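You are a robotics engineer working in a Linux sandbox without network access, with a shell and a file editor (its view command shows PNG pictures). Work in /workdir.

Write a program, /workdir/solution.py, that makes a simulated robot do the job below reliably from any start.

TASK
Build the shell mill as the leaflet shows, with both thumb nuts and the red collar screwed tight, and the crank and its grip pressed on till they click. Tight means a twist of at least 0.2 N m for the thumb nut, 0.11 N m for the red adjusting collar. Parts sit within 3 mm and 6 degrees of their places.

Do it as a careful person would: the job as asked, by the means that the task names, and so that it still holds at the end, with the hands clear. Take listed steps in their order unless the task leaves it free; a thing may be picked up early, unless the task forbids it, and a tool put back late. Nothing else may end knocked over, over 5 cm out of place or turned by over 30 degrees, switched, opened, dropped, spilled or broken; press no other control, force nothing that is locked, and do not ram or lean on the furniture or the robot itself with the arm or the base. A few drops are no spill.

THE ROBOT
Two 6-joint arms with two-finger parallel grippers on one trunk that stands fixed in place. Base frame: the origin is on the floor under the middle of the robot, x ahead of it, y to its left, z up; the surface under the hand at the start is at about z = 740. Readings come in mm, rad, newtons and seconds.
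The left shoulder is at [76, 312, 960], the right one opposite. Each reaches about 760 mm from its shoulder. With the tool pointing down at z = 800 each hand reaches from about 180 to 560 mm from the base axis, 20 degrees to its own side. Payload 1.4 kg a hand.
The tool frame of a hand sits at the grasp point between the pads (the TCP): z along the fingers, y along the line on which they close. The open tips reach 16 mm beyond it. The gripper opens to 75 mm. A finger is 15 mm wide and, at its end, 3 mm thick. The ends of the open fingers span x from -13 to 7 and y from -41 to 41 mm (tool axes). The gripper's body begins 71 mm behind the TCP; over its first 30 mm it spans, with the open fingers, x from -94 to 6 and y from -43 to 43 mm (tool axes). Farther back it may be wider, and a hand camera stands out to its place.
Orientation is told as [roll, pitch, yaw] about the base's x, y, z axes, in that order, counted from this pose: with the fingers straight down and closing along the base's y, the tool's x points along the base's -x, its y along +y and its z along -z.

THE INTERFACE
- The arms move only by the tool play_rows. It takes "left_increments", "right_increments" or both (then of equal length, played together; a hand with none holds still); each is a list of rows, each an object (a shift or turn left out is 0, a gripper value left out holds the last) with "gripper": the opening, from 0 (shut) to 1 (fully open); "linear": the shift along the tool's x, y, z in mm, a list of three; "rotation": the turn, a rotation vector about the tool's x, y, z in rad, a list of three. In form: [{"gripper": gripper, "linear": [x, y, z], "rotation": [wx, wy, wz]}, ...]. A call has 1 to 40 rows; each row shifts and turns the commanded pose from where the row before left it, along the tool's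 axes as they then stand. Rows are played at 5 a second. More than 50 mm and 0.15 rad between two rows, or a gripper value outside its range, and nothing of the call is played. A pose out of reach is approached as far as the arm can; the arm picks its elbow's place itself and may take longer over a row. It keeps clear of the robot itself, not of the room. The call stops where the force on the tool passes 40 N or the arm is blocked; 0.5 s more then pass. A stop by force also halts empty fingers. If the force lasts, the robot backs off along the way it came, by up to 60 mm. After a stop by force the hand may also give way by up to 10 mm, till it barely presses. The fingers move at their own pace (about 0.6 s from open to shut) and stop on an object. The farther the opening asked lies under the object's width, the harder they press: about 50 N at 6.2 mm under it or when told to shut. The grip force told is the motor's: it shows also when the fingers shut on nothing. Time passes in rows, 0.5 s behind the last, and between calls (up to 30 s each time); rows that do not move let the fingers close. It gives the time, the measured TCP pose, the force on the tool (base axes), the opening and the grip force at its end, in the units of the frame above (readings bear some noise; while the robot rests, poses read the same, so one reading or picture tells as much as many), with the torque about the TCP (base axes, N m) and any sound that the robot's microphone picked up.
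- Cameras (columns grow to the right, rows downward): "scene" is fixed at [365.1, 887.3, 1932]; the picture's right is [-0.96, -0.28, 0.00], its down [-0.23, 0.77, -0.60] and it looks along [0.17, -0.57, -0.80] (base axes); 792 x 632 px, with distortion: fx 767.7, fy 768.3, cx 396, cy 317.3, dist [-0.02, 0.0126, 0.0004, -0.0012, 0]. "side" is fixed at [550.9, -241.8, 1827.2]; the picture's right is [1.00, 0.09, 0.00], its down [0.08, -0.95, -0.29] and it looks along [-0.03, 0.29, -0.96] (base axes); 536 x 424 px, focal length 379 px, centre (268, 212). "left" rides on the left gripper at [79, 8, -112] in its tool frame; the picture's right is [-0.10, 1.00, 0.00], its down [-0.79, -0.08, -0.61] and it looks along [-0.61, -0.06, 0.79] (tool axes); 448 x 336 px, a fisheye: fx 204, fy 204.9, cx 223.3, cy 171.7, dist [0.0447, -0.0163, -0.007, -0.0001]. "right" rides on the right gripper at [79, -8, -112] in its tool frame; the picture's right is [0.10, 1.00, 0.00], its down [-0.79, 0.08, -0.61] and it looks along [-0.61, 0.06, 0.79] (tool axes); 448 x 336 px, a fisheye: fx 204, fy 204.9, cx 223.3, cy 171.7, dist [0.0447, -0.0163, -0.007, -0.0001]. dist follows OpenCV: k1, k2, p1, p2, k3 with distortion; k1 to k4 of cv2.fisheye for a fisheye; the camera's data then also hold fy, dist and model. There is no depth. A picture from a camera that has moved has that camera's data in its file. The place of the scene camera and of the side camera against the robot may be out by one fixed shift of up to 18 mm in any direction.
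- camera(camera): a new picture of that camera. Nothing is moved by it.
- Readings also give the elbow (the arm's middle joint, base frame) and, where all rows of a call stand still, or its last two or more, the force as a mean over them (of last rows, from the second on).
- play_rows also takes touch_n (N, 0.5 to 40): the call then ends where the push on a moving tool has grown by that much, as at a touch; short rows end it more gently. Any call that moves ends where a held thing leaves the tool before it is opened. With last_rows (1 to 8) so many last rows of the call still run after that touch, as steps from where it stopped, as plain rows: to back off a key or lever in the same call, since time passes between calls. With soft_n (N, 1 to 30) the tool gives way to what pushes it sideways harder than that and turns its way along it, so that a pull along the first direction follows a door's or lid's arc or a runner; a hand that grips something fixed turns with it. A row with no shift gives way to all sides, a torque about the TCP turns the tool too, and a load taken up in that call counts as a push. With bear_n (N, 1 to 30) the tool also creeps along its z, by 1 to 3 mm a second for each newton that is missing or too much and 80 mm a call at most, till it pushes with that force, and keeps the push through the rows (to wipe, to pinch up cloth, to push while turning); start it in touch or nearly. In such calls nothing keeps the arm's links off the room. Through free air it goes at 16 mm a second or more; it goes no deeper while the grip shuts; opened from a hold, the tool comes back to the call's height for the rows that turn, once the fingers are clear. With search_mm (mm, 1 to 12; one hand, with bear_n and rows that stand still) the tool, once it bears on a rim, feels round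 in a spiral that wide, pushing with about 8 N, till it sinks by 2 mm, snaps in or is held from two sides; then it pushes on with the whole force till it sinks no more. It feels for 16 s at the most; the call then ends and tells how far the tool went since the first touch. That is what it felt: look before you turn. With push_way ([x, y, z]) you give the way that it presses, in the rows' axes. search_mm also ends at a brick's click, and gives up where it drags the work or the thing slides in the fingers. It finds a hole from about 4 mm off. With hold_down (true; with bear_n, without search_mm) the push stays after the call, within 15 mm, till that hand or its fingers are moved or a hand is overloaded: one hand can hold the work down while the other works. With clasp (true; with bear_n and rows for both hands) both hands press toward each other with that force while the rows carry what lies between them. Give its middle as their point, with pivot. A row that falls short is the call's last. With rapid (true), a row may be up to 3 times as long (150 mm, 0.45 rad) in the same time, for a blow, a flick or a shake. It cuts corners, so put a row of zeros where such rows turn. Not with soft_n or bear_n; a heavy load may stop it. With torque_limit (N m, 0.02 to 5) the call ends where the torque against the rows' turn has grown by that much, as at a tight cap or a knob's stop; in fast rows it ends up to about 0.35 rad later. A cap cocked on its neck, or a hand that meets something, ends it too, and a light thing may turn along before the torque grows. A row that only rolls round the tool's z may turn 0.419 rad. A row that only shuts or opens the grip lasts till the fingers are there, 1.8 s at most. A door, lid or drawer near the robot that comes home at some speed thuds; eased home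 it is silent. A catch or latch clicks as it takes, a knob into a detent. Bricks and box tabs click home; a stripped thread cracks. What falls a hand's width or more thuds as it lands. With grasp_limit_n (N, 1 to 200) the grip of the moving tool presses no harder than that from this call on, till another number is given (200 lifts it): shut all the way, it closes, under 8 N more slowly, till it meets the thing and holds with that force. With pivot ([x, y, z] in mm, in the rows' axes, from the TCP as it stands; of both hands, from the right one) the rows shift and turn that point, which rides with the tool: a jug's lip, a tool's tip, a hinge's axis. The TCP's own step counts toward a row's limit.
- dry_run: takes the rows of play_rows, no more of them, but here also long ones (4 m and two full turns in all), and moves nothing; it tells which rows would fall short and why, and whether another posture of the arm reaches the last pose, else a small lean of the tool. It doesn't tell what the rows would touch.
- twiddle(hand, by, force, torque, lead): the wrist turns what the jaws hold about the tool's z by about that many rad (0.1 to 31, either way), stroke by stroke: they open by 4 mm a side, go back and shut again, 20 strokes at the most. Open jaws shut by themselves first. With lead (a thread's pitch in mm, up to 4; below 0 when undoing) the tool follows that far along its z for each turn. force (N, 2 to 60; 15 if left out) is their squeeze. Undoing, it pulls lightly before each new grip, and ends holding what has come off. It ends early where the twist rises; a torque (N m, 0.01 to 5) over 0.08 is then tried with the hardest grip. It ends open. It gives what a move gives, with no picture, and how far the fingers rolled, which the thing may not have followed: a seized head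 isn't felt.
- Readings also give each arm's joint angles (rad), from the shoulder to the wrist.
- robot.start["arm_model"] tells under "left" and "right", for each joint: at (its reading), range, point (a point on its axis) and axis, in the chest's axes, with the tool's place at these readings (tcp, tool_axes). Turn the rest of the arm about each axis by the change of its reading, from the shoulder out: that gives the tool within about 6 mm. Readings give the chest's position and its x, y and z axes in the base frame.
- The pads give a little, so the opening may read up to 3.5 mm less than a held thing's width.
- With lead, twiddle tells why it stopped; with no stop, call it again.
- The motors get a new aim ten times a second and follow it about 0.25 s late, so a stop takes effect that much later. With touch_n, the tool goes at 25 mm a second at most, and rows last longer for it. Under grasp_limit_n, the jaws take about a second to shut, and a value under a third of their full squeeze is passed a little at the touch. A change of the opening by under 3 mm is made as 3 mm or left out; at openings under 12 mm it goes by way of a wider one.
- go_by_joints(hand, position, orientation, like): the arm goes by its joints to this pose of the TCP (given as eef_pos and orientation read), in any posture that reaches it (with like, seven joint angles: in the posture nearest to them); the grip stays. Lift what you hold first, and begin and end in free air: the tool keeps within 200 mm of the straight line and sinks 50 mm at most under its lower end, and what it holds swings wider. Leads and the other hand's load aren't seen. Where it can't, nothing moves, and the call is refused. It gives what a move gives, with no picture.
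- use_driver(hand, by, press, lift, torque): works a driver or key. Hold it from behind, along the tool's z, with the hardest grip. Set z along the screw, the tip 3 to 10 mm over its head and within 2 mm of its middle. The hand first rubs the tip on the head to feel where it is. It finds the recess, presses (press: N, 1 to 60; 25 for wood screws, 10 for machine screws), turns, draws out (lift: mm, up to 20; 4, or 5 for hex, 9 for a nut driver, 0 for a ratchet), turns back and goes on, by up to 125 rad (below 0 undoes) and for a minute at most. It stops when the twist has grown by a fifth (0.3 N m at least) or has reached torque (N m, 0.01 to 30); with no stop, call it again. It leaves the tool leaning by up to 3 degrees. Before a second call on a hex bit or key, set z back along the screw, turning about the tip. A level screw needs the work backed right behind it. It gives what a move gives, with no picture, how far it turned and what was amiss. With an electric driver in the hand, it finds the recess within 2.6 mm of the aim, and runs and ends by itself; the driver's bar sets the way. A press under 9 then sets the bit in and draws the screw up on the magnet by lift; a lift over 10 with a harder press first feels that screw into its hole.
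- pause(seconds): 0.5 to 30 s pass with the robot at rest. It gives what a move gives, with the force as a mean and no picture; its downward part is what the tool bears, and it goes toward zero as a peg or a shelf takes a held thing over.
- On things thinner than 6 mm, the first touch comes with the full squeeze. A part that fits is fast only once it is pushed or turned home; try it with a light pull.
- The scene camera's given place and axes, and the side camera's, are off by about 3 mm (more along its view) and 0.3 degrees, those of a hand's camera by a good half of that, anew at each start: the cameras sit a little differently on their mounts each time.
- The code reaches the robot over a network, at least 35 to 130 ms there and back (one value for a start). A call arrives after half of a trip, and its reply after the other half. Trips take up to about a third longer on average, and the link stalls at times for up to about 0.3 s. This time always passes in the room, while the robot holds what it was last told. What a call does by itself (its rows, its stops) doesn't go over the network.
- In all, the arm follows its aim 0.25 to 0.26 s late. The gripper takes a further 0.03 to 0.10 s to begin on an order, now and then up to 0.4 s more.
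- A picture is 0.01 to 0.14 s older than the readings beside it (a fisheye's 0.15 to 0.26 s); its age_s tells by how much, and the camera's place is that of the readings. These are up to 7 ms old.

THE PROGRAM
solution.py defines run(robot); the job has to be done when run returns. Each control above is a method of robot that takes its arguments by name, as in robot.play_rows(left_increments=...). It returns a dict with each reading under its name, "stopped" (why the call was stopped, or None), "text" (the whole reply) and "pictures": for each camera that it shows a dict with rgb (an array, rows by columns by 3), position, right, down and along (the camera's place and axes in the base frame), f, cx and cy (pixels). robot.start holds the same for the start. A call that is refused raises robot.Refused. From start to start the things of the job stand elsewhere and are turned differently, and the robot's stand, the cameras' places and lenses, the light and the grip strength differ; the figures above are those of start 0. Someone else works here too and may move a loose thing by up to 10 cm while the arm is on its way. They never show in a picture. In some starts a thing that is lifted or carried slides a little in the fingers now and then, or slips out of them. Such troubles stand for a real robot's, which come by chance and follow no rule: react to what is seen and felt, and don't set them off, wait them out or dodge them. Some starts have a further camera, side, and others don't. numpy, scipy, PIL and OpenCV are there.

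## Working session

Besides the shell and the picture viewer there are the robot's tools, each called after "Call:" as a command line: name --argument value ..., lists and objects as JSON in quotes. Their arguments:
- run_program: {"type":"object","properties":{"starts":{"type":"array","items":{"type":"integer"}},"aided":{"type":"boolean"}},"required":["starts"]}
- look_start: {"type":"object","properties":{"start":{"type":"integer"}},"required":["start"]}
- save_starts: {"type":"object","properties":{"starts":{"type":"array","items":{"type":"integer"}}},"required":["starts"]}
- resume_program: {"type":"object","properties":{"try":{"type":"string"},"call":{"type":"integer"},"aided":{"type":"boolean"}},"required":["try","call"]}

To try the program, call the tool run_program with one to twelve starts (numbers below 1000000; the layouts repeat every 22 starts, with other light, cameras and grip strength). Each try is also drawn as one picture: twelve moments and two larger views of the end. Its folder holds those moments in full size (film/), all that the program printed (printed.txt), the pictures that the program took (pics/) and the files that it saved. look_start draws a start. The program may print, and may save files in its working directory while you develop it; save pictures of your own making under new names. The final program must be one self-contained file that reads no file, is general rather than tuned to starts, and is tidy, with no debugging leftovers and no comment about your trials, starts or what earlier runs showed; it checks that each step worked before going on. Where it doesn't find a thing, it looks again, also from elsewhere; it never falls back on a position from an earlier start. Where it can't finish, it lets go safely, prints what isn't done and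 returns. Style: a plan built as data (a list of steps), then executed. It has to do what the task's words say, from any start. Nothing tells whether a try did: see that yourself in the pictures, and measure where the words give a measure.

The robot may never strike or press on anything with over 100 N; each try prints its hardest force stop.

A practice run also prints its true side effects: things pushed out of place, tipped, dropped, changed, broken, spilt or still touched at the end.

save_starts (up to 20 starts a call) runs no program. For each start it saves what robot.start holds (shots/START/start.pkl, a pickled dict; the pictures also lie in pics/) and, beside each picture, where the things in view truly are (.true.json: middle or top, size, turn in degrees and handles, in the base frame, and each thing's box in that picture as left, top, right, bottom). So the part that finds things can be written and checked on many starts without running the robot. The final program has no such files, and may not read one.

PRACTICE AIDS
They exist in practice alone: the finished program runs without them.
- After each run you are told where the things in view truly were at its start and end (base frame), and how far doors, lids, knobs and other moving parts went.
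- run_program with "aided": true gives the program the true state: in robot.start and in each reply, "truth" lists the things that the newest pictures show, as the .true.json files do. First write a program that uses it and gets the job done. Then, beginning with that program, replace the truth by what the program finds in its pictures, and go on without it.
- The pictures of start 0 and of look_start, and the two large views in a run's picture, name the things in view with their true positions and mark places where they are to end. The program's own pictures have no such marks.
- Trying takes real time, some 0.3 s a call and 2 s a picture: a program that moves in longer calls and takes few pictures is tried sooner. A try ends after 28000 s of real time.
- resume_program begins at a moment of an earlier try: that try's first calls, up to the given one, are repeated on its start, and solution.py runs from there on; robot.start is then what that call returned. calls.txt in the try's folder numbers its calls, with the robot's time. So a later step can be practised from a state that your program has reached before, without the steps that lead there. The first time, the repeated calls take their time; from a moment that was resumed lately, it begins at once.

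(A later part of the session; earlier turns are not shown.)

View /workdir/v/a.png

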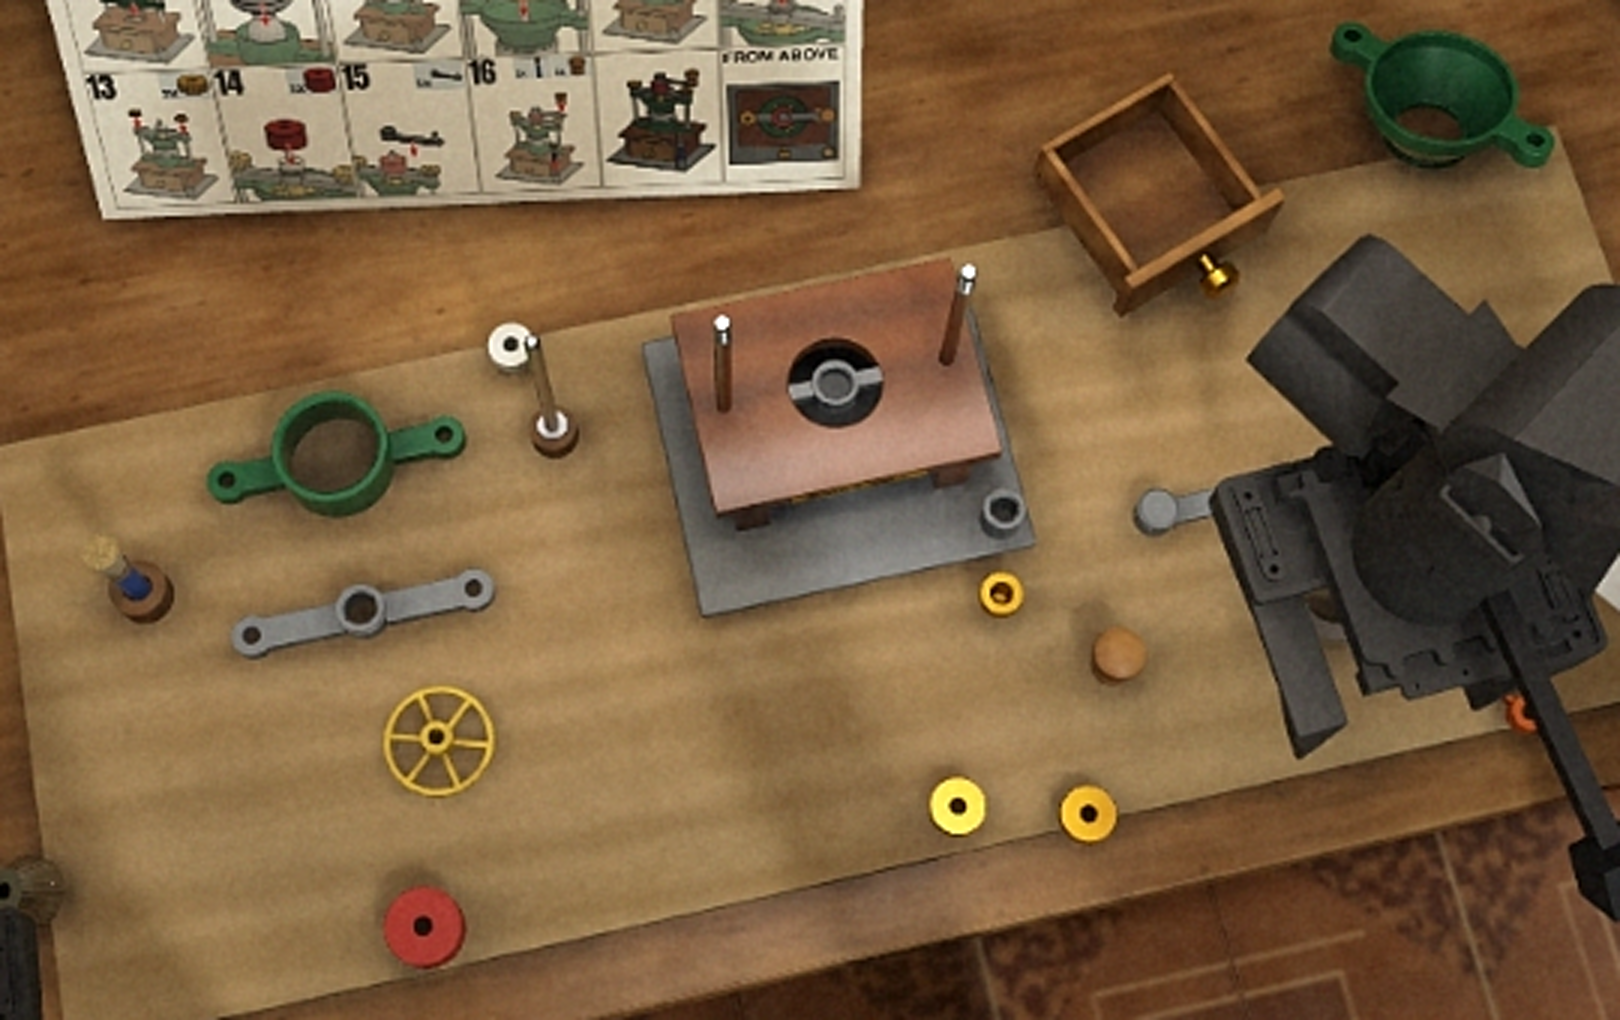

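```bash
cd /workdir; cat > stats_.py <<'E'
import json,pickle,glob,numpy as np,collections,os
for s in range(22):
    th={}
    for f in glob.glob(f'shots/{s}/pics/*.true.json'):
        for t in json.load(open(f))['things']:
            th[(t['name'],tuple(t.get('centre',t.get('top',[]))))]=t
    st=pickle.load(open(f'shots/{s}/start.pkl','rb'))
    print(s,'side' in st['pictures'],' '.join(f"{t['name'].split()[-1][:4] if 'burr'!=t['name'].split()[-1] and 'bush'!=t['name'].split()[-1] else t['name'][:4]}({t['centre'][0]:.0f},{t['centre'][1]:.0f}"+(f" T{t['tilt']}" if t['tilt'] else '')+(f" z{t['foot_top_z'][0]:.0f}" if t['foot_top_z'][0]!=749 else '')+")" for t in sorted(th.values(),key=lambda t:t['name'])))
E
python3 stats_.py; python3 -c "import matplotlib; print(matplotlib.__version__)"; python3 -c "import torch"; python3 -c "import numba";python3 -c "import sklearn"; python3 --version; python3 -c "
import pkgutil,sys
print([m.name for m in pkgutil.iter_modules([p for p in sys.path if 'site-p' in p])])"; lscpu | grep -E "Model name|Flags" | cut -c1-900
```

```text
0 True bras(332,-1) brus(540,420) hous(590,310) cone(452,273) worm(347,-246) guar(465,354) hopp(549,-320) draw(550,-130) brid(619,468) spin(580,195) swee(342,-148) coll(363,410) ring(415,-260) nut(386,66) nut(351,212) whit(543,197)
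1 True bras(260,210 z740) brus(490,470) hous(586,401) cone(386,299) worm(623,-152 T90 z735) guar(434,420) hopp(573,-299) draw(500,-80) brid(299,459) spin(530,245) swee(311,-51) coll(298,329) ring(295,-114) nut(260,62 T18 z737) nut(359,197) whit(628,76 z740)
2 True bras(437,-92) brus(540,320) hous(424,349) cone(370,160) worm(375,-460) guar(625,366) hopp(656,-415 T14 z729) draw(626,-214) brid(573,164) spin(580,95) swee(326,-206) coll(341,242) ring(471,-437) nut(677,-61 z740) nut(334,9) whit(413,2)
3 True bras(681,-45 z740) brus(540,370) hous(578,252) cone(371,216) worm(472,-288) guar(332,318) hopp(590,-359) draw(597,-183) brid(485,262) spin(580,145) swee(333,-221) coll(467,424) ring(375,-310) nut(394,-66) nut(311,4 T19 z737) whit(513,160)
4 True bras(441,-13) brus(540,420) hous(590,310) cone(401,500 T23 z737) worm(506,-242) guar(432,284) hopp(656,-318 T14 z727) draw(631,-153) brid(505,310) spin(580,195) swee(324,-262) coll(340,306) ring(406,-181) nut(323,-28) nut(341,35) whit(628,208)
5 True bras(413,-86) brus(540,320) hous(590,210) cone(449,383) worm(353,-287) guar(351,261) hopp(629,-438) draw(550,-230) brid(505,210) spin(580,95) swee(354,-206) coll(435,256) ring(333,-378) nut(341,2) nut(353,53) whit(538,91)
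6 True bras(356,44) brus(540,320) hous(596,238) cone(374,157) worm(361,-216) guar(462,273) hopp(576,-453) draw(623,-251) brid(355,299) spin(580,95) swee(430,-470) coll(477,169) ring(352,-467) nut(343,93) nut(415,-100) whit(652,80 z740)
7 True bras(418,-148) brus(540,270) hous(416,359 T11 z739) cone(463,205) worm(290,-226 T90 z735) guar(337,210) hopp(589,-459) draw(550,-280) brid(561,144) spin(580,45) swee(348,-335) coll(617,224) ring(353,-504) nut(342,39) nut(328,-53) whit(587,95)
8 True bras(520,239) brus(490,420) hous(426,463) cone(285,246) worm(289,-287) guar(310,330) hopp(510,-312) draw(513,-130) brid(455,310) spin(530,195) swee(322,-347) coll(539,444) ring(365,-260) nut(600,208 T18 z737) nut(319,2) whit(603,-1 z740)
9 True bras(307,42) brus(490,320) hous(562,369) cone(263,155 T27 z737) worm(436,-385) guar(348,218) hopp(314,-474) draw(500,-230) brid(512,173) spin(530,95) swee(256,-166 z740) coll(382,401 T20 z737) ring(390,-315) nut(621,-125 z740) nut(370,-102) whit(302,1)
10 True bras(376,-12) brus(490,420) hous(540,310) cone(522,506 T17 z738) worm(545,-301) guar(298,380) hopp(442,-326) draw(500,-130) brid(455,310) spin(530,195) swee(589,-135) coll(381,460) ring(309,-242) nut(632,45 z740) nut(262,19 T45 z733) whit(338,244)
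11 True bras(601,33 z740) brus(490,270) hous(572,320) cone(262,99 T26 z738) worm(299,-284) guar(389,140) hopp(499,-405) draw(536,-277) brid(548,135) spin(530,45) swee(334,-212) coll(344,315) ring(273,-412) nut(293,44) nut(262,-134 T46 z733) whit(444,71)
12 True bras(344,84) brus(540,370) hous(590,260) cone(454,200) worm(508,-330) guar(363,278) hopp(628,-362) draw(550,-180) brid(505,260) spin(580,145) swee(657,-174 T90 z733) coll(422,422) ring(349,-305) nut(375,37) nut(365,190) whit(400,89)
13 True bras(651,142 z740) brus(540,370) hous(590,260) cone(367,264) worm(436,-435) guar(361,374) hopp(554,-451 T17 z734) draw(630,-186) brid(505,260) spin(580,145) swee(348,-377) coll(481,386) ring(575,-311) nut(430,-30) nut(311,74 T19 z736) whit(438,33)
14 True bras(602,82 z740) brus(490,320) hous(560,202) cone(455,366) worm(334,-182) guar(332,293) hopp(497,-437) draw(525,-233) brid(354,209) spin(530,95) swee(290,-279) coll(554,381) ring(376,-268) nut(327,99) nut(646,-105 z740) whit(463,105)
15 True bras(395,-99) brus(540,320) hous(558,209) cone(476,389) worm(415,-180) guar(571,374) hopp(580,-499 T19 z731) draw(550,-230) brid(356,271) spin(580,95) swee(652,-301 T16 z740) coll(470,255) ring(459,-391) nut(478,88) nut(330,14) whit(305,-74 z740)
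16 True bras(567,89) brus(490,320) hous(540,210) cone(460,197) worm(437,-346) guar(329,234) hopp(544,-407) draw(575,-224) brid(429,386) spin(530,95) swee(301,-322) coll(571,323) ring(305,-425) nut(368,23) nut(256,10 T90 z735) whit(467,95)
17 True bras(498,16) brus(540,270) hous(370,305) cone(355,197) worm(522,-443) guar(617,296) hopp(367,-449) draw(550,-280) brid(508,349 T10 z739) spin(580,45) swee(460,-366) coll(427,112) ring(344,-248) nut(311,90 T39 z736) nut(424,48) whit(337,9)
18 True bras(301,152 T77 z734) brus(540,370) hous(615,333) cone(451,434) worm(306,-263 z740) guar(338,245) hopp(528,-406) draw(589,-192) brid(505,260) spin(580,145) swee(359,-268) coll(604,208) ring(364,-398) nut(357,-37) nut(410,-17) whit(668,3 z740)
19 True bras(625,151) brus(540,370) hous(622,400) cone(308,233 T21 z738) worm(355,-424) guar(358,340) hopp(593,-301) draw(550,-180) brid(479,253) spin(580,145) swee(448,-150) coll(409,417) ring(337,-241) nut(349,159) nut(509,130) whit(404,45)
20 True bras(491,202) brus(490,420) hous(540,310) cone(310,355) worm(554,-76) guar(541,502 T14 z737) hopp(495,-328) draw(306,-372) brid(455,310) spin(530,195) swee(286,-273) coll(354,292) ring(361,-208) nut(367,48) nut(261,25 T19 z736) whit(585,208)
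21 True bras(655,47 z740) brus(540,420) hous(590,310) cone(458,248) worm(400,-318) guar(500,358) hopp(599,-338) draw(616,-127) brid(466,502 T10 z739) spin(580,195) swee(360,-115) coll(314,297 T28 z739) ring(315,-262 T22 z733) nut(402,141) nut(326,215) whit(423,-9)
Python 3.13.15
['OpenGL', 'PIL', 'absl', 'etils', 'fsspec', 'glfw', 'importlib_resources', 'mujoco', 'numpy', 'scipy', 'typing_extensions', 'zipp']Traceback (most recent call last):
  File "<string>", line 1, in <module>
    import matplotlib; print(matplotlib.__version__)
    ^^^^^^^^^^^^^^^^^
ModuleNotFoundError: No module named 'matplotlib'
Traceback (most recent call last):
  File "<string>", line 1, in <module>
    import torch
ModuleNotFoundError: No module named 'torch'
Traceback (most recent call last):
  File "<string>", line 1, in <module>
    import numba
ModuleNotFoundError: No module named 'numba'
Traceback (most recent call last):
  File "<string>", line 1, in <module>
    import sklearn
ModuleNotFoundError: No module named 'sklearn'
bash: lscpu: command not found
```

```bash
cd /workdir; mkdir -p src; cat > src/kin.py <<'E'
import math
import numpy as np
from scipy.spatial.transform import Rotation

UP = np.array([0.0, 0.0, 1.0])
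DOWN_POSE = np.diag([-1.0, 1.0, -1.0])
SIDE = {"left": 1.0, "right": -1.0}
UPPER, FORE, FORE_ANGLE = 264.0, math.hypot(245.0, 60.0), math.atan2(60.0, 245.0)
WRIST, HAND, CRANKED = 74.0, 166.3, 44.0
JOINT_LOW = np.array([-2.583, -1.536, 0.035, -1.536, 0.035, -2.059])
JOINT_HIGH = np.array([3.019, 2.059, 3.054, 1.536, 3.107, 2.059])


def unit(v):
    v = np.asarray(v, float)
    return v / max(np.linalg.norm(v), 1e-12)


def turn(vector):
    return Rotation.from_rotvec(np.asarray(vector, float)).as_matrix()


def turn_vector(matrix):
    return Rotation.from_matrix(matrix).as_rotvec()


def yawed(angle):
    return turn([0.0, 0.0, angle])


def pose(rotation=None, position=(0.0, 0.0, 0.0)):
    out = np.eye(4)
    if rotation is not None:
        out[:3, :3] = rotation
    out[:3, 3] = position
    return out


def inverse(p):
    return pose(p[:3, :3].T, -p[:3, :3].T @ p[:3, 3])


def apply(p, points):
    return np.asarray(points, float) @ p[:3, :3].T + p[:3, 3]


def attitude(heading, pitch):
    """Tool axes with level jaws, the fingers leaning by pitch from straight down toward heading."""
    return yawed(heading) @ turn([0.0, -pitch, 0.0]) @ DOWN_POSE


def joints_for(hand, tool):
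    """The six joint angles that give this tool pose, or None beyond the arm's length."""
    x, z = tool[:3, 0], tool[:3, 2]
    w = tool[:3, 3] - CRANKED * x - HAND * z - np.array([60.0, 300.0 * SIDE[hand], 960.0])
    azimuth = math.atan2(w[1], w[0])
    out = np.array([math.cos(azimuth), math.sin(azimuth), 0.0])
    across = np.array([-out[1], out[0], 0.0])
    dip = math.atan2(-z[2], z @ out)
    r = w @ out - 20.0 - WRIST * math.cos(dip)
    h = w[2] + WRIST * math.sin(dip)
    c = (r * r + h * h - UPPER ** 2 - FORE ** 2) / (2 * UPPER * FORE)
    if abs(c) >= 1.0:
        return None
    bend = math.acos(c)
    shoulder = math.atan2(r, h) - math.atan2(FORE * math.sin(bend), UPPER + FORE * c)
    elbow = math.pi - bend - FORE_ANGLE
    wrist = dip - (shoulder + math.pi / 2 - elbow)
    swing = math.asin(max(-1.0, min(1.0, z @ across)))
    normal = -math.sin(dip) * out - math.cos(dip) * UP
    roll = math.atan2(np.cross(normal, x) @ z, normal @ x)
    s = SIDE[hand]
    return np.array([-s * azimuth, shoulder, elbow, wrist, math.pi / 2 + s * swing, -s * roll])
E
cat > k1.py <<'E'
import sys;sys.path.insert(0,'src')
from kin import *
import pickle
np.set_printoptions(precision=3,suppress=True,linewidth=150)
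for s in (0,5):
  st=pickle.load(open(f'shots/{s}/start.pkl','rb'))
  for h in SIDE:
    T=pose(Rotation.from_euler('xyz',st[h+'_orientation']).as_matrix()@DOWN_POSE,st[h+'_eef_pos'])
    print(joints_for(h,T),st[h+'_joint angles'])
E
python3 k1.py
```

```text
[-0.641  0.092  1.569  1.468  1.587 -0.635] [-0.641, 0.091, 0.0, 1.573, 1.468, 1.588, -0.635]
[0.742 0.239 1.649 1.398 1.579 0.738] [0.742, 0.239, 0.0, 1.492, 1.398, 1.578, 0.738]
[-0.527  0.087  1.457  1.371  1.587 -0.524] [-0.527, 0.087, 0.0, 1.684, 1.37, 1.587, -0.522]
[0.473 0.151 1.537 1.381 1.56  0.468] [0.473, 0.15, 0.0, 1.606, 1.381, 1.56, 0.468]
```

```bash
cd /workdir; python3 - <<'E'
s=open('src/kin.py').read()
s=s.replace("elbow = math.pi - bend - FORE_ANGLE","elbow = bend + FORE_ANGLE").replace("dip - (shoulder + math.pi / 2 - elbow)","dip - (shoulder + elbow - math.pi / 2)")
open('src/kin.py','w').write(s)
E
cat >> k1.py <<'E'
def ok(h,T):
    q=joints_for(h,T)
    return q is not None and np.all(q>JOINT_LOW+.05) and np.all(q<JOINT_HIGH-.05) and q[2]>FORE_ANGLE+0.35
for x,y in [(510,-110),(510,0),(510,100),(560,-110),(560,0),(560,100),(680,-45),(656,-415),(400,-250),(260,-134),(260,20)]:
  for z in (760,840,900,960):
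    if z>760 and x not in(510,560): continue
    o=[]
    for hd in (-90,-60,-30,0,30,60,90):
        ps=[p for p in range(-90,91,3) if ok('right',pose(attitude(np.radians(hd),np.radians(p)),[x,y,z]))]
        o.append(f"{hd}:[{ps[0]},{ps[-1]}]" if ps else f"{hd}:-")
    print(x,y,z,' '.join(o))
E
python3 k1.py
```

```text
[-0.641  0.092  1.573  1.468  1.587 -0.635] [-0.641, 0.091, 0.0, 1.573, 1.468, 1.588, -0.635]
[0.742 0.239 1.493 1.398 1.579 0.738] [0.742, 0.239, 0.0, 1.492, 1.398, 1.578, 0.738]
[-0.527  0.087  1.684  1.371  1.587 -0.524] [-0.527, 0.087, 0.0, 1.684, 1.37, 1.587, -0.522]
[0.473 0.151 1.604 1.381 1.56  0.468] [0.473, 0.15, 0.0, 1.606, 1.381, 1.56, 0.468]
510 -110 760 -90:[-84,18] -60:[-27,69] -30:[-3,87] 0:[3,78] 30:[3,75] 60:[0,84] 90:[-9,84]
510 -110 840 -90:[-84,18] -60:[-21,63] -30:[3,90] 0:[6,84] 30:[6,84] 60:[6,87] 90:[-3,84]
510 -110 900 -90:[-84,6] -60:[6,51] -30:[9,90] 0:[12,90] 30:[12,90] 60:[9,90] 90:[9,84]
510 -110 960 -90:[-84,-12] -60:- -30:[21,90] 0:[18,90] 30:[18,90] 60:[18,90] 90:[27,84]
510 0 760 -90:[-42,-24] -60:- -30:[21,90] 0:[15,87] 30:[15,81] 60:[15,84] 90:[18,90]
510 0 840 -90:[-42,-24] -60:- -30:[27,90] 0:[21,90] 30:[18,87] 60:[18,90] 90:[24,90]
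510 0 900 -90:[-42,-24] -60:- -30:[39,90] 0:[24,90] 30:[24,90] 60:[24,90] 90:[33,90]
510 0 960 -90:[-42,-24] -60:- -30:[51,90] 0:[33,90] 30:[27,90] 60:[30,90] 90:[42,90]
510 100 760 -90:- -60:- -30:- 0:[36,90] 30:[30,90] 60:[30,90] 90:[39,90]
510 100 840 -90:- -60:- -30:- 0:[39,90] 30:[33,90] 60:[33,90] 90:[42,90]
510 100 900 -90:- -60:- -30:- 0:[45,90] 30:[36,90] 60:[36,90] 90:[48,90]
510 100 960 -90:- -60:- -30:- 0:[51,90] 30:[42,90] 60:[42,90] 90:[57,90]
560 -110 760 -90:[-84,3] -60:[30,42] -30:[15,90] 0:[15,84] 30:[15,81] 60:[15,87] 90:[18,84]
560 -110 840 -90:[-84,-6] -60:- -30:[21,90] 0:[18,90] 30:[18,87] 60:[18,90] 90:[27,84]
560 -110 900 -90:[-84,-21] -60:- -30:[27,90] 0:[21,90] 30:[21,90] 60:[24,90] 90:[42,84]
560 -110 960 -90:[-84,-39] -60:- -30:[36,90] 0:[27,90] 30:[27,90] 60:[33,90] 90:[60,84]
560 0 760 -90:[-51,-21] -60:- -30:[42,90] 0:[27,90] 30:[24,87] 60:[27,90] 90:[39,90]
560 0 840 -90:[-51,-27] -60:- -30:[48,90] 0:[30,90] 30:[27,90] 60:[30,90] 90:[45,90]
560 0 900 -90:[-51,-36] -60:- -30:[57,90] 0:[36,90] 30:[33,90] 60:[36,90] 90:[54,90]
560 0 960 -90:[-51,-45] -60:- -30:[66,90] 0:[42,90] 30:[36,90] 60:[42,90] 90:[63,90]
560 100 760 -90:- -60:- -30:- 0:[48,90] 30:[39,90] 60:[42,90] 90:[60,90]
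560 100 840 -90:- -60:- -30:- 0:[51,90] 30:[42,90] 60:[45,90] 90:[60,90]
560 100 900 -90:- -60:- -30:[90,90] 0:[54,90] 30:[45,90] 60:[48,90] 90:[66,90]
560 100 960 -90:- -60:- -30:[90,90] 0:[60,90] 30:[51,90] 60:[51,90] 90:[72,90]
680 -45 760 -90:- -60:- -30:- 0:[51,90] 30:[48,90] 60:[60,90] 90:-
656 -415 760 -90:- -60:[42,90] -30:[33,90] 0:[30,90] 30:[39,90] 60:- 90:-
400 -250 760 -90:[-78,39] -60:[-54,78] -30:[-36,75] 0:[-30,60] 30:[-33,66] 60:[-42,84] 90:[-66,60]
260 -134 760 -90:[-84,-12] -60:[-84,33] -30:[-69,66] 0:[-54,72] 30:[-45,45] 60:[-48,48] 90:[-57,84]
260 20 760 -90:- -60:[-84,6] -30:[-69,54] 0:[-39,87] 30:[-27,69] 60:[-24,63] 90:[-27,72]
```

```bash
cd /workdir; cat >> src/kin.py <<'E'


def frames_for(hand, q):
    """Each joint's (point, axis) and the tool pose at the joint angles q."""
    s = SIDE[hand]
    rot, point = yawed(-s * q[0]), np.array([60.0, 300.0 * s, 960.0])
    axes = [(point, -s * UP)]
    point = point + rot @ [20.0, 0.0, 0.0]
    across = rot[:, 1]
    for angle, link in ((q[1], [0.0, 0.0, UPPER]), (q[2] - math.pi / 2, [245.0, 0.0, 60.0]), (q[3], [WRIST, 0.0, 0.0])):
        axes.append((point, across))
        rot = rot @ turn([0.0, angle, 0.0])
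        point = point + rot @ link
    axes.append((point, s * rot[:, 2]))
    rot = rot @ yawed(s * (q[4] - math.pi / 2))
    axes.append((point, -s * rot[:, 0]))
    rot = rot @ turn([-s * q[5], 0.0, 0.0])
    return axes, pose(rot @ turn([0.0, math.pi / 2, 0.0]), point + rot @ [HAND, 0.0, -CRANKED])


def tool_for(hand, q):
    return frames_for(hand, q)[1]
E
cat > src/x0.py <<'E'
import pickle
np.set_printoptions(precision=2,suppress=True,linewidth=200)
class X:
    def __init__(s,robot):
        s.r=robot; s.last=robot.start; s.cmd={h:s.read(h) for h in SIDE}; s.log=[]; s.pics=[]
    def read(s,h):
        return pose(Rotation.from_euler('xyz',s.last[h+'_orientation']).as_matrix()@DOWN_POSE,s.last[h+'_eef_pos'])
    def rows(s,h,T,step=35,n=None,grip=None):
        A=s.cmd[h]; w=turn_vector(A[:3,:3].T@T[:3,:3]); d=T[:3,3]-A[:3,3]
        n=n or max(1,math.ceil(np.linalg.norm(d)/step),math.ceil(np.linalg.norm(w)/.14))
        rows=[];P=A
        for i in range(1,n+1):
            Q=pose(A[:3,:3]@turn(w*i/n),A[:3,3]+d*i/n); D=inverse(P)@Q; P=Q
            rows.append(dict(linear=D[:3,3].tolist(),rotation=turn_vector(D[:3,:3]).tolist()))
            if grip is not None: rows[-1]['gripper']=grip
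        return rows
    def go(s,h,T,step=35,n=None,grip=None,show=False,still=0,**k):
        rows=s.rows(h,T,step,n,grip)+[{}]*still
        s.last=s.r.play_rows(**{h+'_increments':rows},**k); s.cmd[h]=T
        M=s.read(h); q=np.delete(s.last[h+'_joint angles'],2); qc=joints_for(h,T)
        print(h,'t',s.last['t'],'n',len(rows),'cmd',T[:3,3],'err',M[:3,3]-T[:3,3],'dq',None if qc is None else (q-qc)*1000,'F',s.last[h+'_wrist_force'],s.last['stopped'],list(s.last.get('pictures',{})))
        if show: print(s.last['text'],list(s.last))
        s.log.append((h,T,{k:v for k,v in s.last.items() if k!='pictures'}))
    def pic(s,c,tag=''):
        r=s.r.camera(camera=c); p=r['pictures'][c]; p=dict(p); p['cam']=c;p['tag']=tag; p['truth']=r.get('truth'); p['read']={k:v for k,v in r.items() if k not in('pictures','truth')}; s.pics.append(p); return r
    def save(s):
        pickle.dump((s.log,s.pics),open('log.pkl','wb'))
def G(x,y,z,hd=0,p=0): return pose(attitude(math.radians(hd),math.radians(p)),[x,y,z])
E
cat > src/e1.py <<'E'
def run(robot):
    x=X(robot)
    x.go('right',x.cmd['right'],show=True)
    x.go('right',x.cmd['right'])
    x.go('right',G(400,-250,950))
    x.go('right',G(400,-250,950))
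    r=x.pic('right'); print(r['text'],list(r))
    for i in range(1,7): x.go('right',G(400,-250,950-2*i))
    for i in range(5,-3,-1): x.go('right',G(400,-250,950-2*i))
    x.go('right',G(400,-230,830)); x.pic('right')
    x.go('right',G(400,-100,810)); x.pic('right')
    x.go('right',G(400,0,810)); x.pic('right')
    x.go('right',G(400,0,900,0,40)); x.pic('right')
    x.go('right',G(480,30,900,0,45)); x.pic('right')
    x.go('right',G(480,30,1000,0,50)); 
    x.go('right',G(560,30,1000,0,50)); x.pic('right')
    x.go('left',G(450,300,1000,-60,40)); x.pic('left');x.pic('scene')
    x.save()
E
cat src/kin.py src/x0.py src/e1.py > solution.py; python3 -c "
from solution import *
for h in SIDE:
  T=G(400,-50,900,20,40);print(abs(tool_for(h,joints_for(h,T))-T).max())"
```

```text
1.1368683772161603e-13
1.1368683772161603e-13
```

Call:
run_program --starts '[0]' --aided true

```text
start 0: the program ran to its end; ended at 27 s after 35 calls; force stops 0; side effects: none; picture: runs/004_start0/film.png
truly, at the start (base frame, mm): meal drawer middle [550.0, -130.0, 771.0], turned -90.0 degrees; brass foot bush middle [332.0, -1.0, 759.0], turned -8.0 degrees; mill spindle middle [580.0, 195.0, 822.0], turned -90.0 degrees; orange sweeper middle [342.0, -148.0, 755.0], turned 129.0 degrees; cone burr middle [452.0, 273.0, 761.0], turned 81.0 degrees; feed worm middle [347.0, -246.0, 761.0], turned 78.0 degrees; burr housing middle [590.0, 310.0, 765.0], turned -90.0 degrees; ring burr middle [415.0, -260.0, 762.0], turned -90.0 degrees; green hopper middle [549.0, -320.0, 769.0], turned -5.0 degrees; finger guard middle [465.0, 354.0, 756.0], turned 121.0 degrees; mill bridge middle [619.0, 468.0, 759.0], turned -82.0 degrees; white top bush middle [543.0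, 197.0, 760.0], turned 46.0 degrees; burr brush middle [540.0, 420.0, 794.0], turned -90.0 degrees; thumb nut middle [386.0, 66.0, 756.0], turned 133.0 degrees; thumb nut middle [351.0, 212.0, 756.0], turned 139.0 degrees; red adjusting collar middle [363.0, 410.0, 760.0], turned -59.0 degrees
truly, at the end (base frame, mm): meal drawer middle [550.0, -130.0, 771.0], turned -90.0 degrees; brass foot bush middle [332.0, -1.0, 759.0], turned -8.0 degrees; mill spindle middle [580.0, 195.0, 822.0], turned -90.0 degrees; orange sweeper middle [342.0, -148.0, 755.0], turned 129.0 degrees; cone burr middle [452.0, 273.0, 761.0], turned 81.0 degrees; feed worm middle [347.0, -246.0, 761.0], turned 78.0 degrees; burr housing middle [590.0, 310.0, 765.0], turned -90.0 degrees; ring burr middle [415.0, -260.0, 762.0], turned -90.0 degrees; green hopper middle [549.0, -320.0, 769.0], turned -5.0 degrees; finger guard middle [465.0, 354.0, 756.0], turned 121.0 degrees; mill bridge middle [619.0, 468.0, 759.0], turned -82.0 degrees; white top bush middle [543.0, 197.0, 760.0], turned 46.0 degrees; burr brush middle [540.0, 420.0, 794.0], turned -90.0 degrees; thumb nut middle [386.0, 66.0, 756.0], turned 133.0 degrees; thumb nut middle [351.0, 212.0, 756.0], turned 139.0 degrees; red adjusting collar middle [363.0, 410.0, 760.0], turned -59.0 degrees
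] dq [  3.52 -12.63  -4.3   10.34  14.2    4.52] F [-0.8, 0.2, 1.3] None []
right t 8.2 n 1 cmd [ 400. -250.  940.] err [-0.1 -1.4  6.8] dq [  3.52 -13.15 -10.49  13.04  14.2    4.52] F [0.4, 0.8, 1.9] None []
right t 9.0 n 1 cmd [ 400. -250.  938.] err [ 0.1 -1.5  6.9] dq [  1.52 -13.73 -10.58  11.72  14.2    4.52] F [0.1, 0.0, 1.8] None []
right t 9.8 n 1 cmd [ 400. -250.  940.] err [-0.2 -1.5  5. ] dq [  1.52 -13.15  -3.49   4.04  14.2    4.52] F [-2.5, 0.7, 1.4] None []
right t 10.5 n 1 cmd [ 400. -250.  942.] err [-0.3 -1.4  3.2] dq [  1.52 -12.63   3.7    0.34  14.2    4.52] F [-2.1, -0.3, -1.6] None []
right t 11.2 n 1 cmd [ 400. -250.  944.] err [-0.5 -1.7  1.2] dq [  1.52 -10.17   9.97  -6.39  14.2    3.52] F [-6.7, -0.8, -2.1] None []
right t 12.0 n 1 cmd [ 400. -250.  946.] err [-0.2 -1.5  0. ] dq [  1.52  -9.77  13.33 -10.15  14.2    4.52] F [-6.3, -0.6, -2.9] None []
right t 12.8 n 1 cmd [ 400. -250.  948.] err [ 0.4 -1.3  1.4] dq [  1.52 -11.43   8.77  -8.93  14.2    4.52] F [0.3, 0.3, 0.1] None []
right t 13.5 n 1 cmd [ 400. -250.  950.] err [-0.8 -2.   0.8] dq [ 1.52 -9.16  9.31 -6.74 14.2   3.52] F [-2.7, -0.1, -1.7] None []
right t 14.3 n 1 cmd [ 400. -250.  952.] err [-0.6 -1.8  0.2] dq [ 1.52 -8.95 11.94 -7.58 14.2   3.52] F [-9.1, -1.7, -3.6] None []
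right t 15.1 n 1 cmd [ 400. -250.  954.] err [-0.8 -1.6  0.5] dq [ 1.52 -8.81 10.66 -8.44 14.2   4.52] F [-5.4, -1.8, -1.7] None []
right t 16.4 n 4 cmd [ 400. -230.  830.] err [ 3.9 -4.2  5.9] dq [ -7.31 -11.28  -9.63   8.32  14.2   -5.31] F [0.1, -0.8, 3.1] None []
right t 17.8 n 4 cmd [ 400. -100.  810.] err [ 2.4 -3.   3.9] dq [ -5.18 -14.91   6.66  -5.34   7.2   -7.18] F [-7.7, -4.7, -0.1] None []
right t 19.0 n 3 cmd [400.   0. 810.] err [ 2.5 -1.1  5.8] dq [ -3.2  -21.62  15.11  -9.08   3.2   -5.2 ] F [-9.7, -8.6, -0.5] None []
right t 20.6 n 5 cmd [400.   0. 900.] err [ 0.  -1.3 -5.1] dq [-3.89 15.22 -6.95 11.82 -5.81  9.96] F [6.4, 7.0, -0.6] None []
right t 21.8 n 3 cmd [480.  30. 900.] err [-3.6  2.1  3.4] dq [  4.91 -13.33   9.31   0.4   -5.33   9.51] F [-9.1, -9.3, -1.1] None []
right t 23.0 n 3 cmd [ 480.   30. 1000.] err [  2.8  -1.  -12.2] dq [-8.39 20.77  6.54 -8.65 -9.21  7.9 ] F [0.7, -0.5, -2.6] None []
right t 24.2 n 3 cmd [ 560.   30. 1000.] err [-2.2 -0.1  2.5] dq [  4.29 -22.75  35.27 -17.3   11.72   9.33] F [-14.2, -11.8, -6.3] None []
left t 26.6 n 9 cmd [ 450.  300. 1000.] err [-6.4  0.4 -1. ] dq [-2.53 -9.82 12.22 15.34  5.55  8.78] F [-3.9, -0.1, -2.1] None []
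```

```bash
cd /workdir; ls runs/004_start0 runs/004_start0/pics; head -c 2600 runs/004_start0/printed.txt; head -5 runs/004_start0/calls.txt | cut -c1-300; cat > mont.py <<'E'
import cv2,sys,numpy as np,glob
def mont(ims,out,cols=3,scale=1,labels=None):
    ims=[cv2.imread(i) if isinstance(i,str) else i for i in ims]
    ims=[cv2.resize(i,None,fx=scale,fy=scale,interpolation=cv2.INTER_CUBIC if scale>1 else cv2.INTER_AREA) for i in ims]
    h=max(i.shape[0] for i in ims);w=max(i.shape[1] for i in ims)
    cols=min(cols,len(ims))
    M=np.zeros((h*((len(ims)+cols-1)//cols),w*cols,3),np.uint8)
    for k,i in enumerate(ims):
        M[k//cols*h:k//cols*h+i.shape[0],k%cols*w:k%cols*w+i.shape[1]]=i
        if labels: cv2.putText(M,str(labels[k]),(k%cols*w+3,k//cols*h+14),0,.5,(0,255,255),1,cv2.LINE_AA)
    cv2.imwrite(out,M)
if __name__=='__main__':
    f=sys.argv[3:]
    mont(f,'v/a.jpg',int(sys.argv[1]),float(sys.argv[2]),[x.split('/')[-1][:-4] for x in f])
E
python3 mont.py 3 1.3 $(ls runs/004_start0/pics/*{right,left}.png | grep -v 000_)
```

```text
runs/004_start0:
calls.txt
film
film.png
log.pkl
pics
printed.txt
solution.py

runs/004_start0/pics:
000_left.json
000_left.png
000_right.json
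000_right.png
000_scene.json
000_scene.png
000_side.json
000_side.png
005_right.json
005_right.png
024_right.json
024_right.png
026_right.json
026_right.png
028_right.json
028_right.png
030_right.json
030_right.png
033_right.json
033_right.png
036_right.json
036_right.png
038_left.json
038_left.png
039_scene.json
039_scene.png
right t 0.8 n 1 cmd [265.1 -73.6 995.6] err [ 0.2 -0.2  0. ] dq [-0.01  0.12 -0.75 -0.26 -0.74  0.05] F [0.3, -0.2, -0.1] None []
t: 0.8
left_eef_pos: [251.7, 478.9, 1019.7]
left_orientation: [0.021, 0.002, 0.005]
left_wrist_force: [0.5, 0.2, -0.2]
left_mean force: [-0.04, 0.2, 0.04]
left_wrist_torque: [0.01, 0.0, 0.0]
left_finger_gap: 74.9
left_finger_force: 0.0
left_joint angles: [-0.641, 0.091, 0.0, 1.573, 1.468, 1.588, -0.635]
left_elbow: [94.8, 326.2, 1222.9]
right_eef_pos: [265.3, -73.8, 995.6]
right_orientation: [0.002, -0.014, 0.004]
right_wrist_force: [0.3, -0.2, -0.1]
right_mean force: [0.14, -0.27, 0.11]
right_wrist_torque: [0.02, 0.0, 0.01]
right_finger_gap: 74.9
right_finger_force: 0.1
right_joint angles: [0.742, 0.239, 0.0, 1.492, 1.398, 1.578, 0.738]
right_elbow: [121.2, -244.0, 1217.0]
right joints allow a turn about the tool's z of: [1.222, -2.967]
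chest position: [-0.1, -0.0, 960.1]
chest axes: [[1.0, 0.0, 0.0], [0.0, 1.0, 0.0], [0.0, 0.0, 1.0]] ['stopped', 'text', 't', 'left_eef_pos', 'left_orientation', 'left_wrist_force', 'left_mean force', 'left_wrist_torque', 'left_finger_gap', 'left_finger_force', 'left_joint angles', 'left_elbow', 'right_eef_pos', 'right_orientation', 'right_wrist_force', 'right_mean force', 'right_wrist_torque', 'right_finger_gap', 'right_finger_force', 'right_joint angles', 'right_elbow', "right joints allow a turn about the tool's z of", 'chest position', 'chest axes', 'truth', 'pictures']
right t 1.5 n 1 cmd [265.1 -73.6 995.6] err [ 0.2 -0.2  0. ] dq [-0.01  0.12 -0.75 -0.26 -0.74  0.05] F [0.0, -0.2, -0.5] None []
right t 3.5 n 7 cmd [ 400. -250.  950.] err [-5.4 -2.3  2.7] dq [  1.52 -25.16  25.31  -1.74  14.2    3.52] F [-8.7, 0.8, -3.1] None []
right t 4.2 n 1 cmd [ 400. -250.  950.] err [-5.1 -2.3  2.7] dq [  1.52 -25.16  25.31  -2.74  16.2    3.52] F [-6.3, -0.6, -1.3] None []
taken ['stopped', 'text', 'taken', 'truth', 'pictures']
right t 5.0 n 1 cmd [ 400. -250.  948.] err [-4.  -2.2  3.8] dq [  1.52 -23.43  17.77   1.07  16.2    3.52] F [-4.1, -0.1, -1.0] None []
right t 6.0 n 1 cmd [ 400. -250.  946.] err [-3.1 -2.1  2.3] dq [  1.52 -13.77  10.33   3.85  16.2    4.52] F [-10.8, -0.7, -3.7] None []
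right t 6.8 n 1 cmd [ 400. -250.  944.] err [-2.1 -2.1  4.1] dq [  1.52 -14.17   2.97   7.61  14.2    4.52] F [-2.0, 0.6, -0.3] None []
right t 7.5 n 1 cmd [ 400. -250.  942.] err [-1.  -1.4  5.6] dq [  3.52 -12.63  -4.3   10.34  14.2    4.52] F [-0.8, 0.2, 1.3] None []
right t 8.2 n 1 cmd [ 400. -250.  940.] err [-0.1 -1.4  6.8] dq [  3.52 -13.15 -10.49  13.04  14.2    4.52] F [0.4, 0.8, 1.9] None []
rig1 0.8 s play_rows
2 1.5 s play_rows
3 3.5 s play_rows
4 4.2 s play_rows
5 4.3 s camera
```

View /workdir/v/a.jpg

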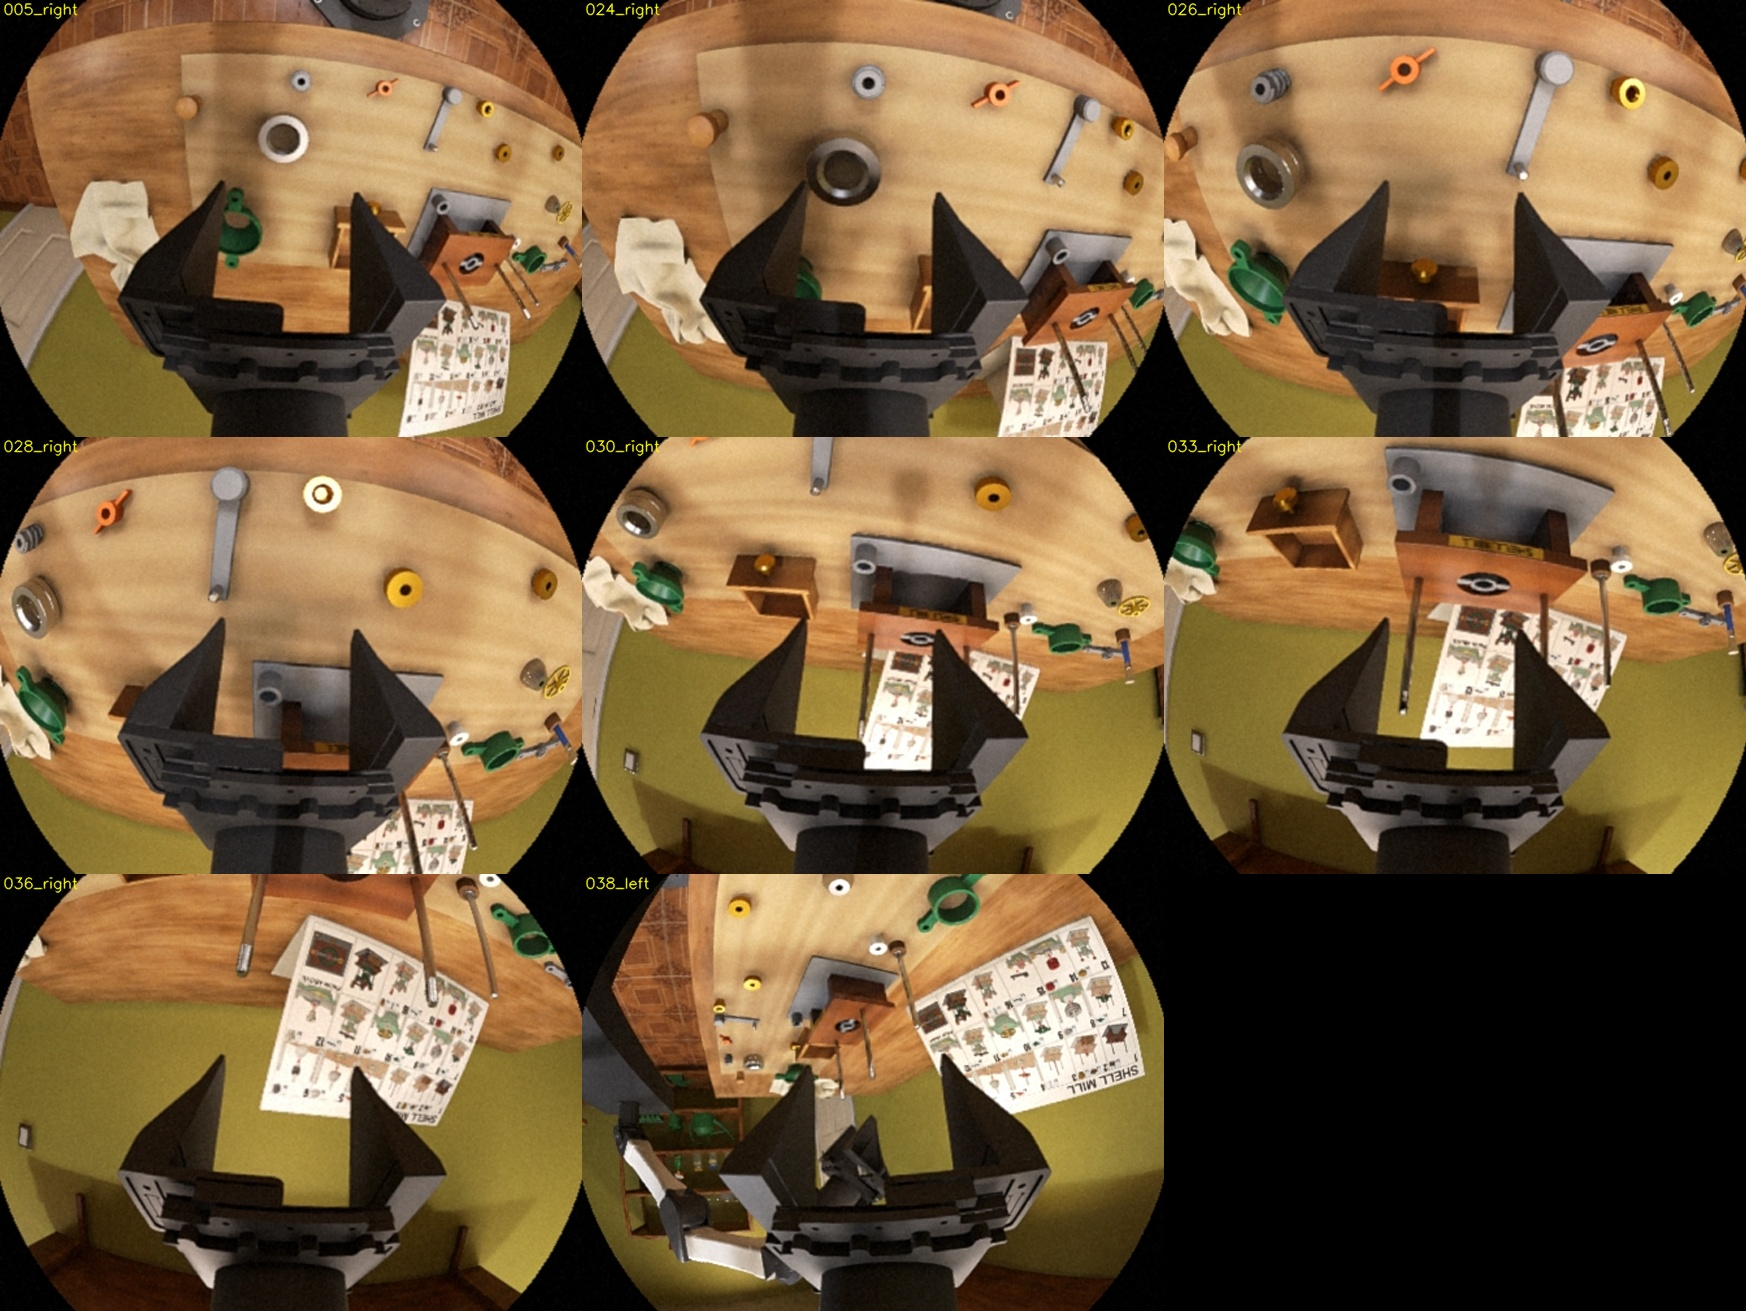

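```bash
cd /workdir; cat > leaf.py <<'E'
import cv2,numpy as np,json
W,H=1400,1000
def und(s):
    c=json.load(open(f'shots/{s}/pics/000_scene.json'));im=cv2.imread(f'shots/{s}/pics/000_scene.png')
    K=np.array([[c['f'],0,c['cx']],[0,c.get('fy',c['f']),c['cy']],[0,0,1]]);K2=K.copy();K2[:2]*=3
    m=cv2.initUndistortRectifyMap(K,np.array(c.get('dist',[0]*5),float),None,K2,(im.shape[1]*3,im.shape[0]*3),cv2.CV_32FC1)
    return cv2.remap(im,*m,cv2.INTER_LANCZOS4)
im=und(4)
ref=cv2.warpPerspective(im,cv2.getPerspectiveTransform(np.float32([[140,80],[439,68],[437,242],[184,252]])*3,np.float32([[0,0],[W,0],[W,H],[0,H]])),(W,H))
sift=cv2.SIFT_create();k0,d0=sift.detectAndCompute(ref,None)
acc=[];g0=cv2.cvtColor(ref,6).astype('f')
for s in range(40):
    im=und(s);k,d=sift.detectAndCompute(im,None)
    m=[a for a,b in cv2.BFMatcher().knnMatch(d0,d,k=2) if a.distance<.8*b.distance]
    if len(m)<15: continue
    Hh,inl=cv2.findHomography(np.float32([k0[a.queryIdx].pt for a in m]),np.float32([k[a.trainIdx].pt for a in m]),cv2.RANSAC,4)
    if Hh is None or inl.sum()<15: continue
    w=cv2.warpPerspective(im,Hh,(W,H),flags=cv2.WARP_INVERSE_MAP|cv2.INTER_CUBIC)
    try: cc,H2=cv2.findTransformECC(g0,cv2.cvtColor(w,6).astype('f'),np.eye(3,dtype='f'),cv2.MOTION_HOMOGRAPHY,(3,15,1e-5))
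    except: continue
    if cc<.85: continue
    w=cv2.warpPerspective(im,Hh@H2,(W,H),flags=cv2.WARP_INVERSE_MAP|cv2.INTER_CUBIC).astype('f')
    acc.append(w/np.median(w,(0,1))*225)
print(len(acc));a=np.mean(acc,0);e=a.copy()
for i in range(40): e*=cv2.GaussianBlur(a/(cv2.GaussianBlur(e,(0,0),2.3)+1e-3),(0,0),2.3)
cv2.imwrite('v/leaf.png',cv2.resize(np.clip(e,0,255),None,fx=1.35,fy=1.35,interpolation=cv2.INTER_CUBIC))
E
time python3 leaf.py
```

```text
24[ WARN:0@71.248] global loadsave.cpp:1063 imwrite_ Unsupported depth image for selected encoder is fallbacked to CV_8U.

real	1m11.474s
user	1m8.406s
sys	0m22.532s
```

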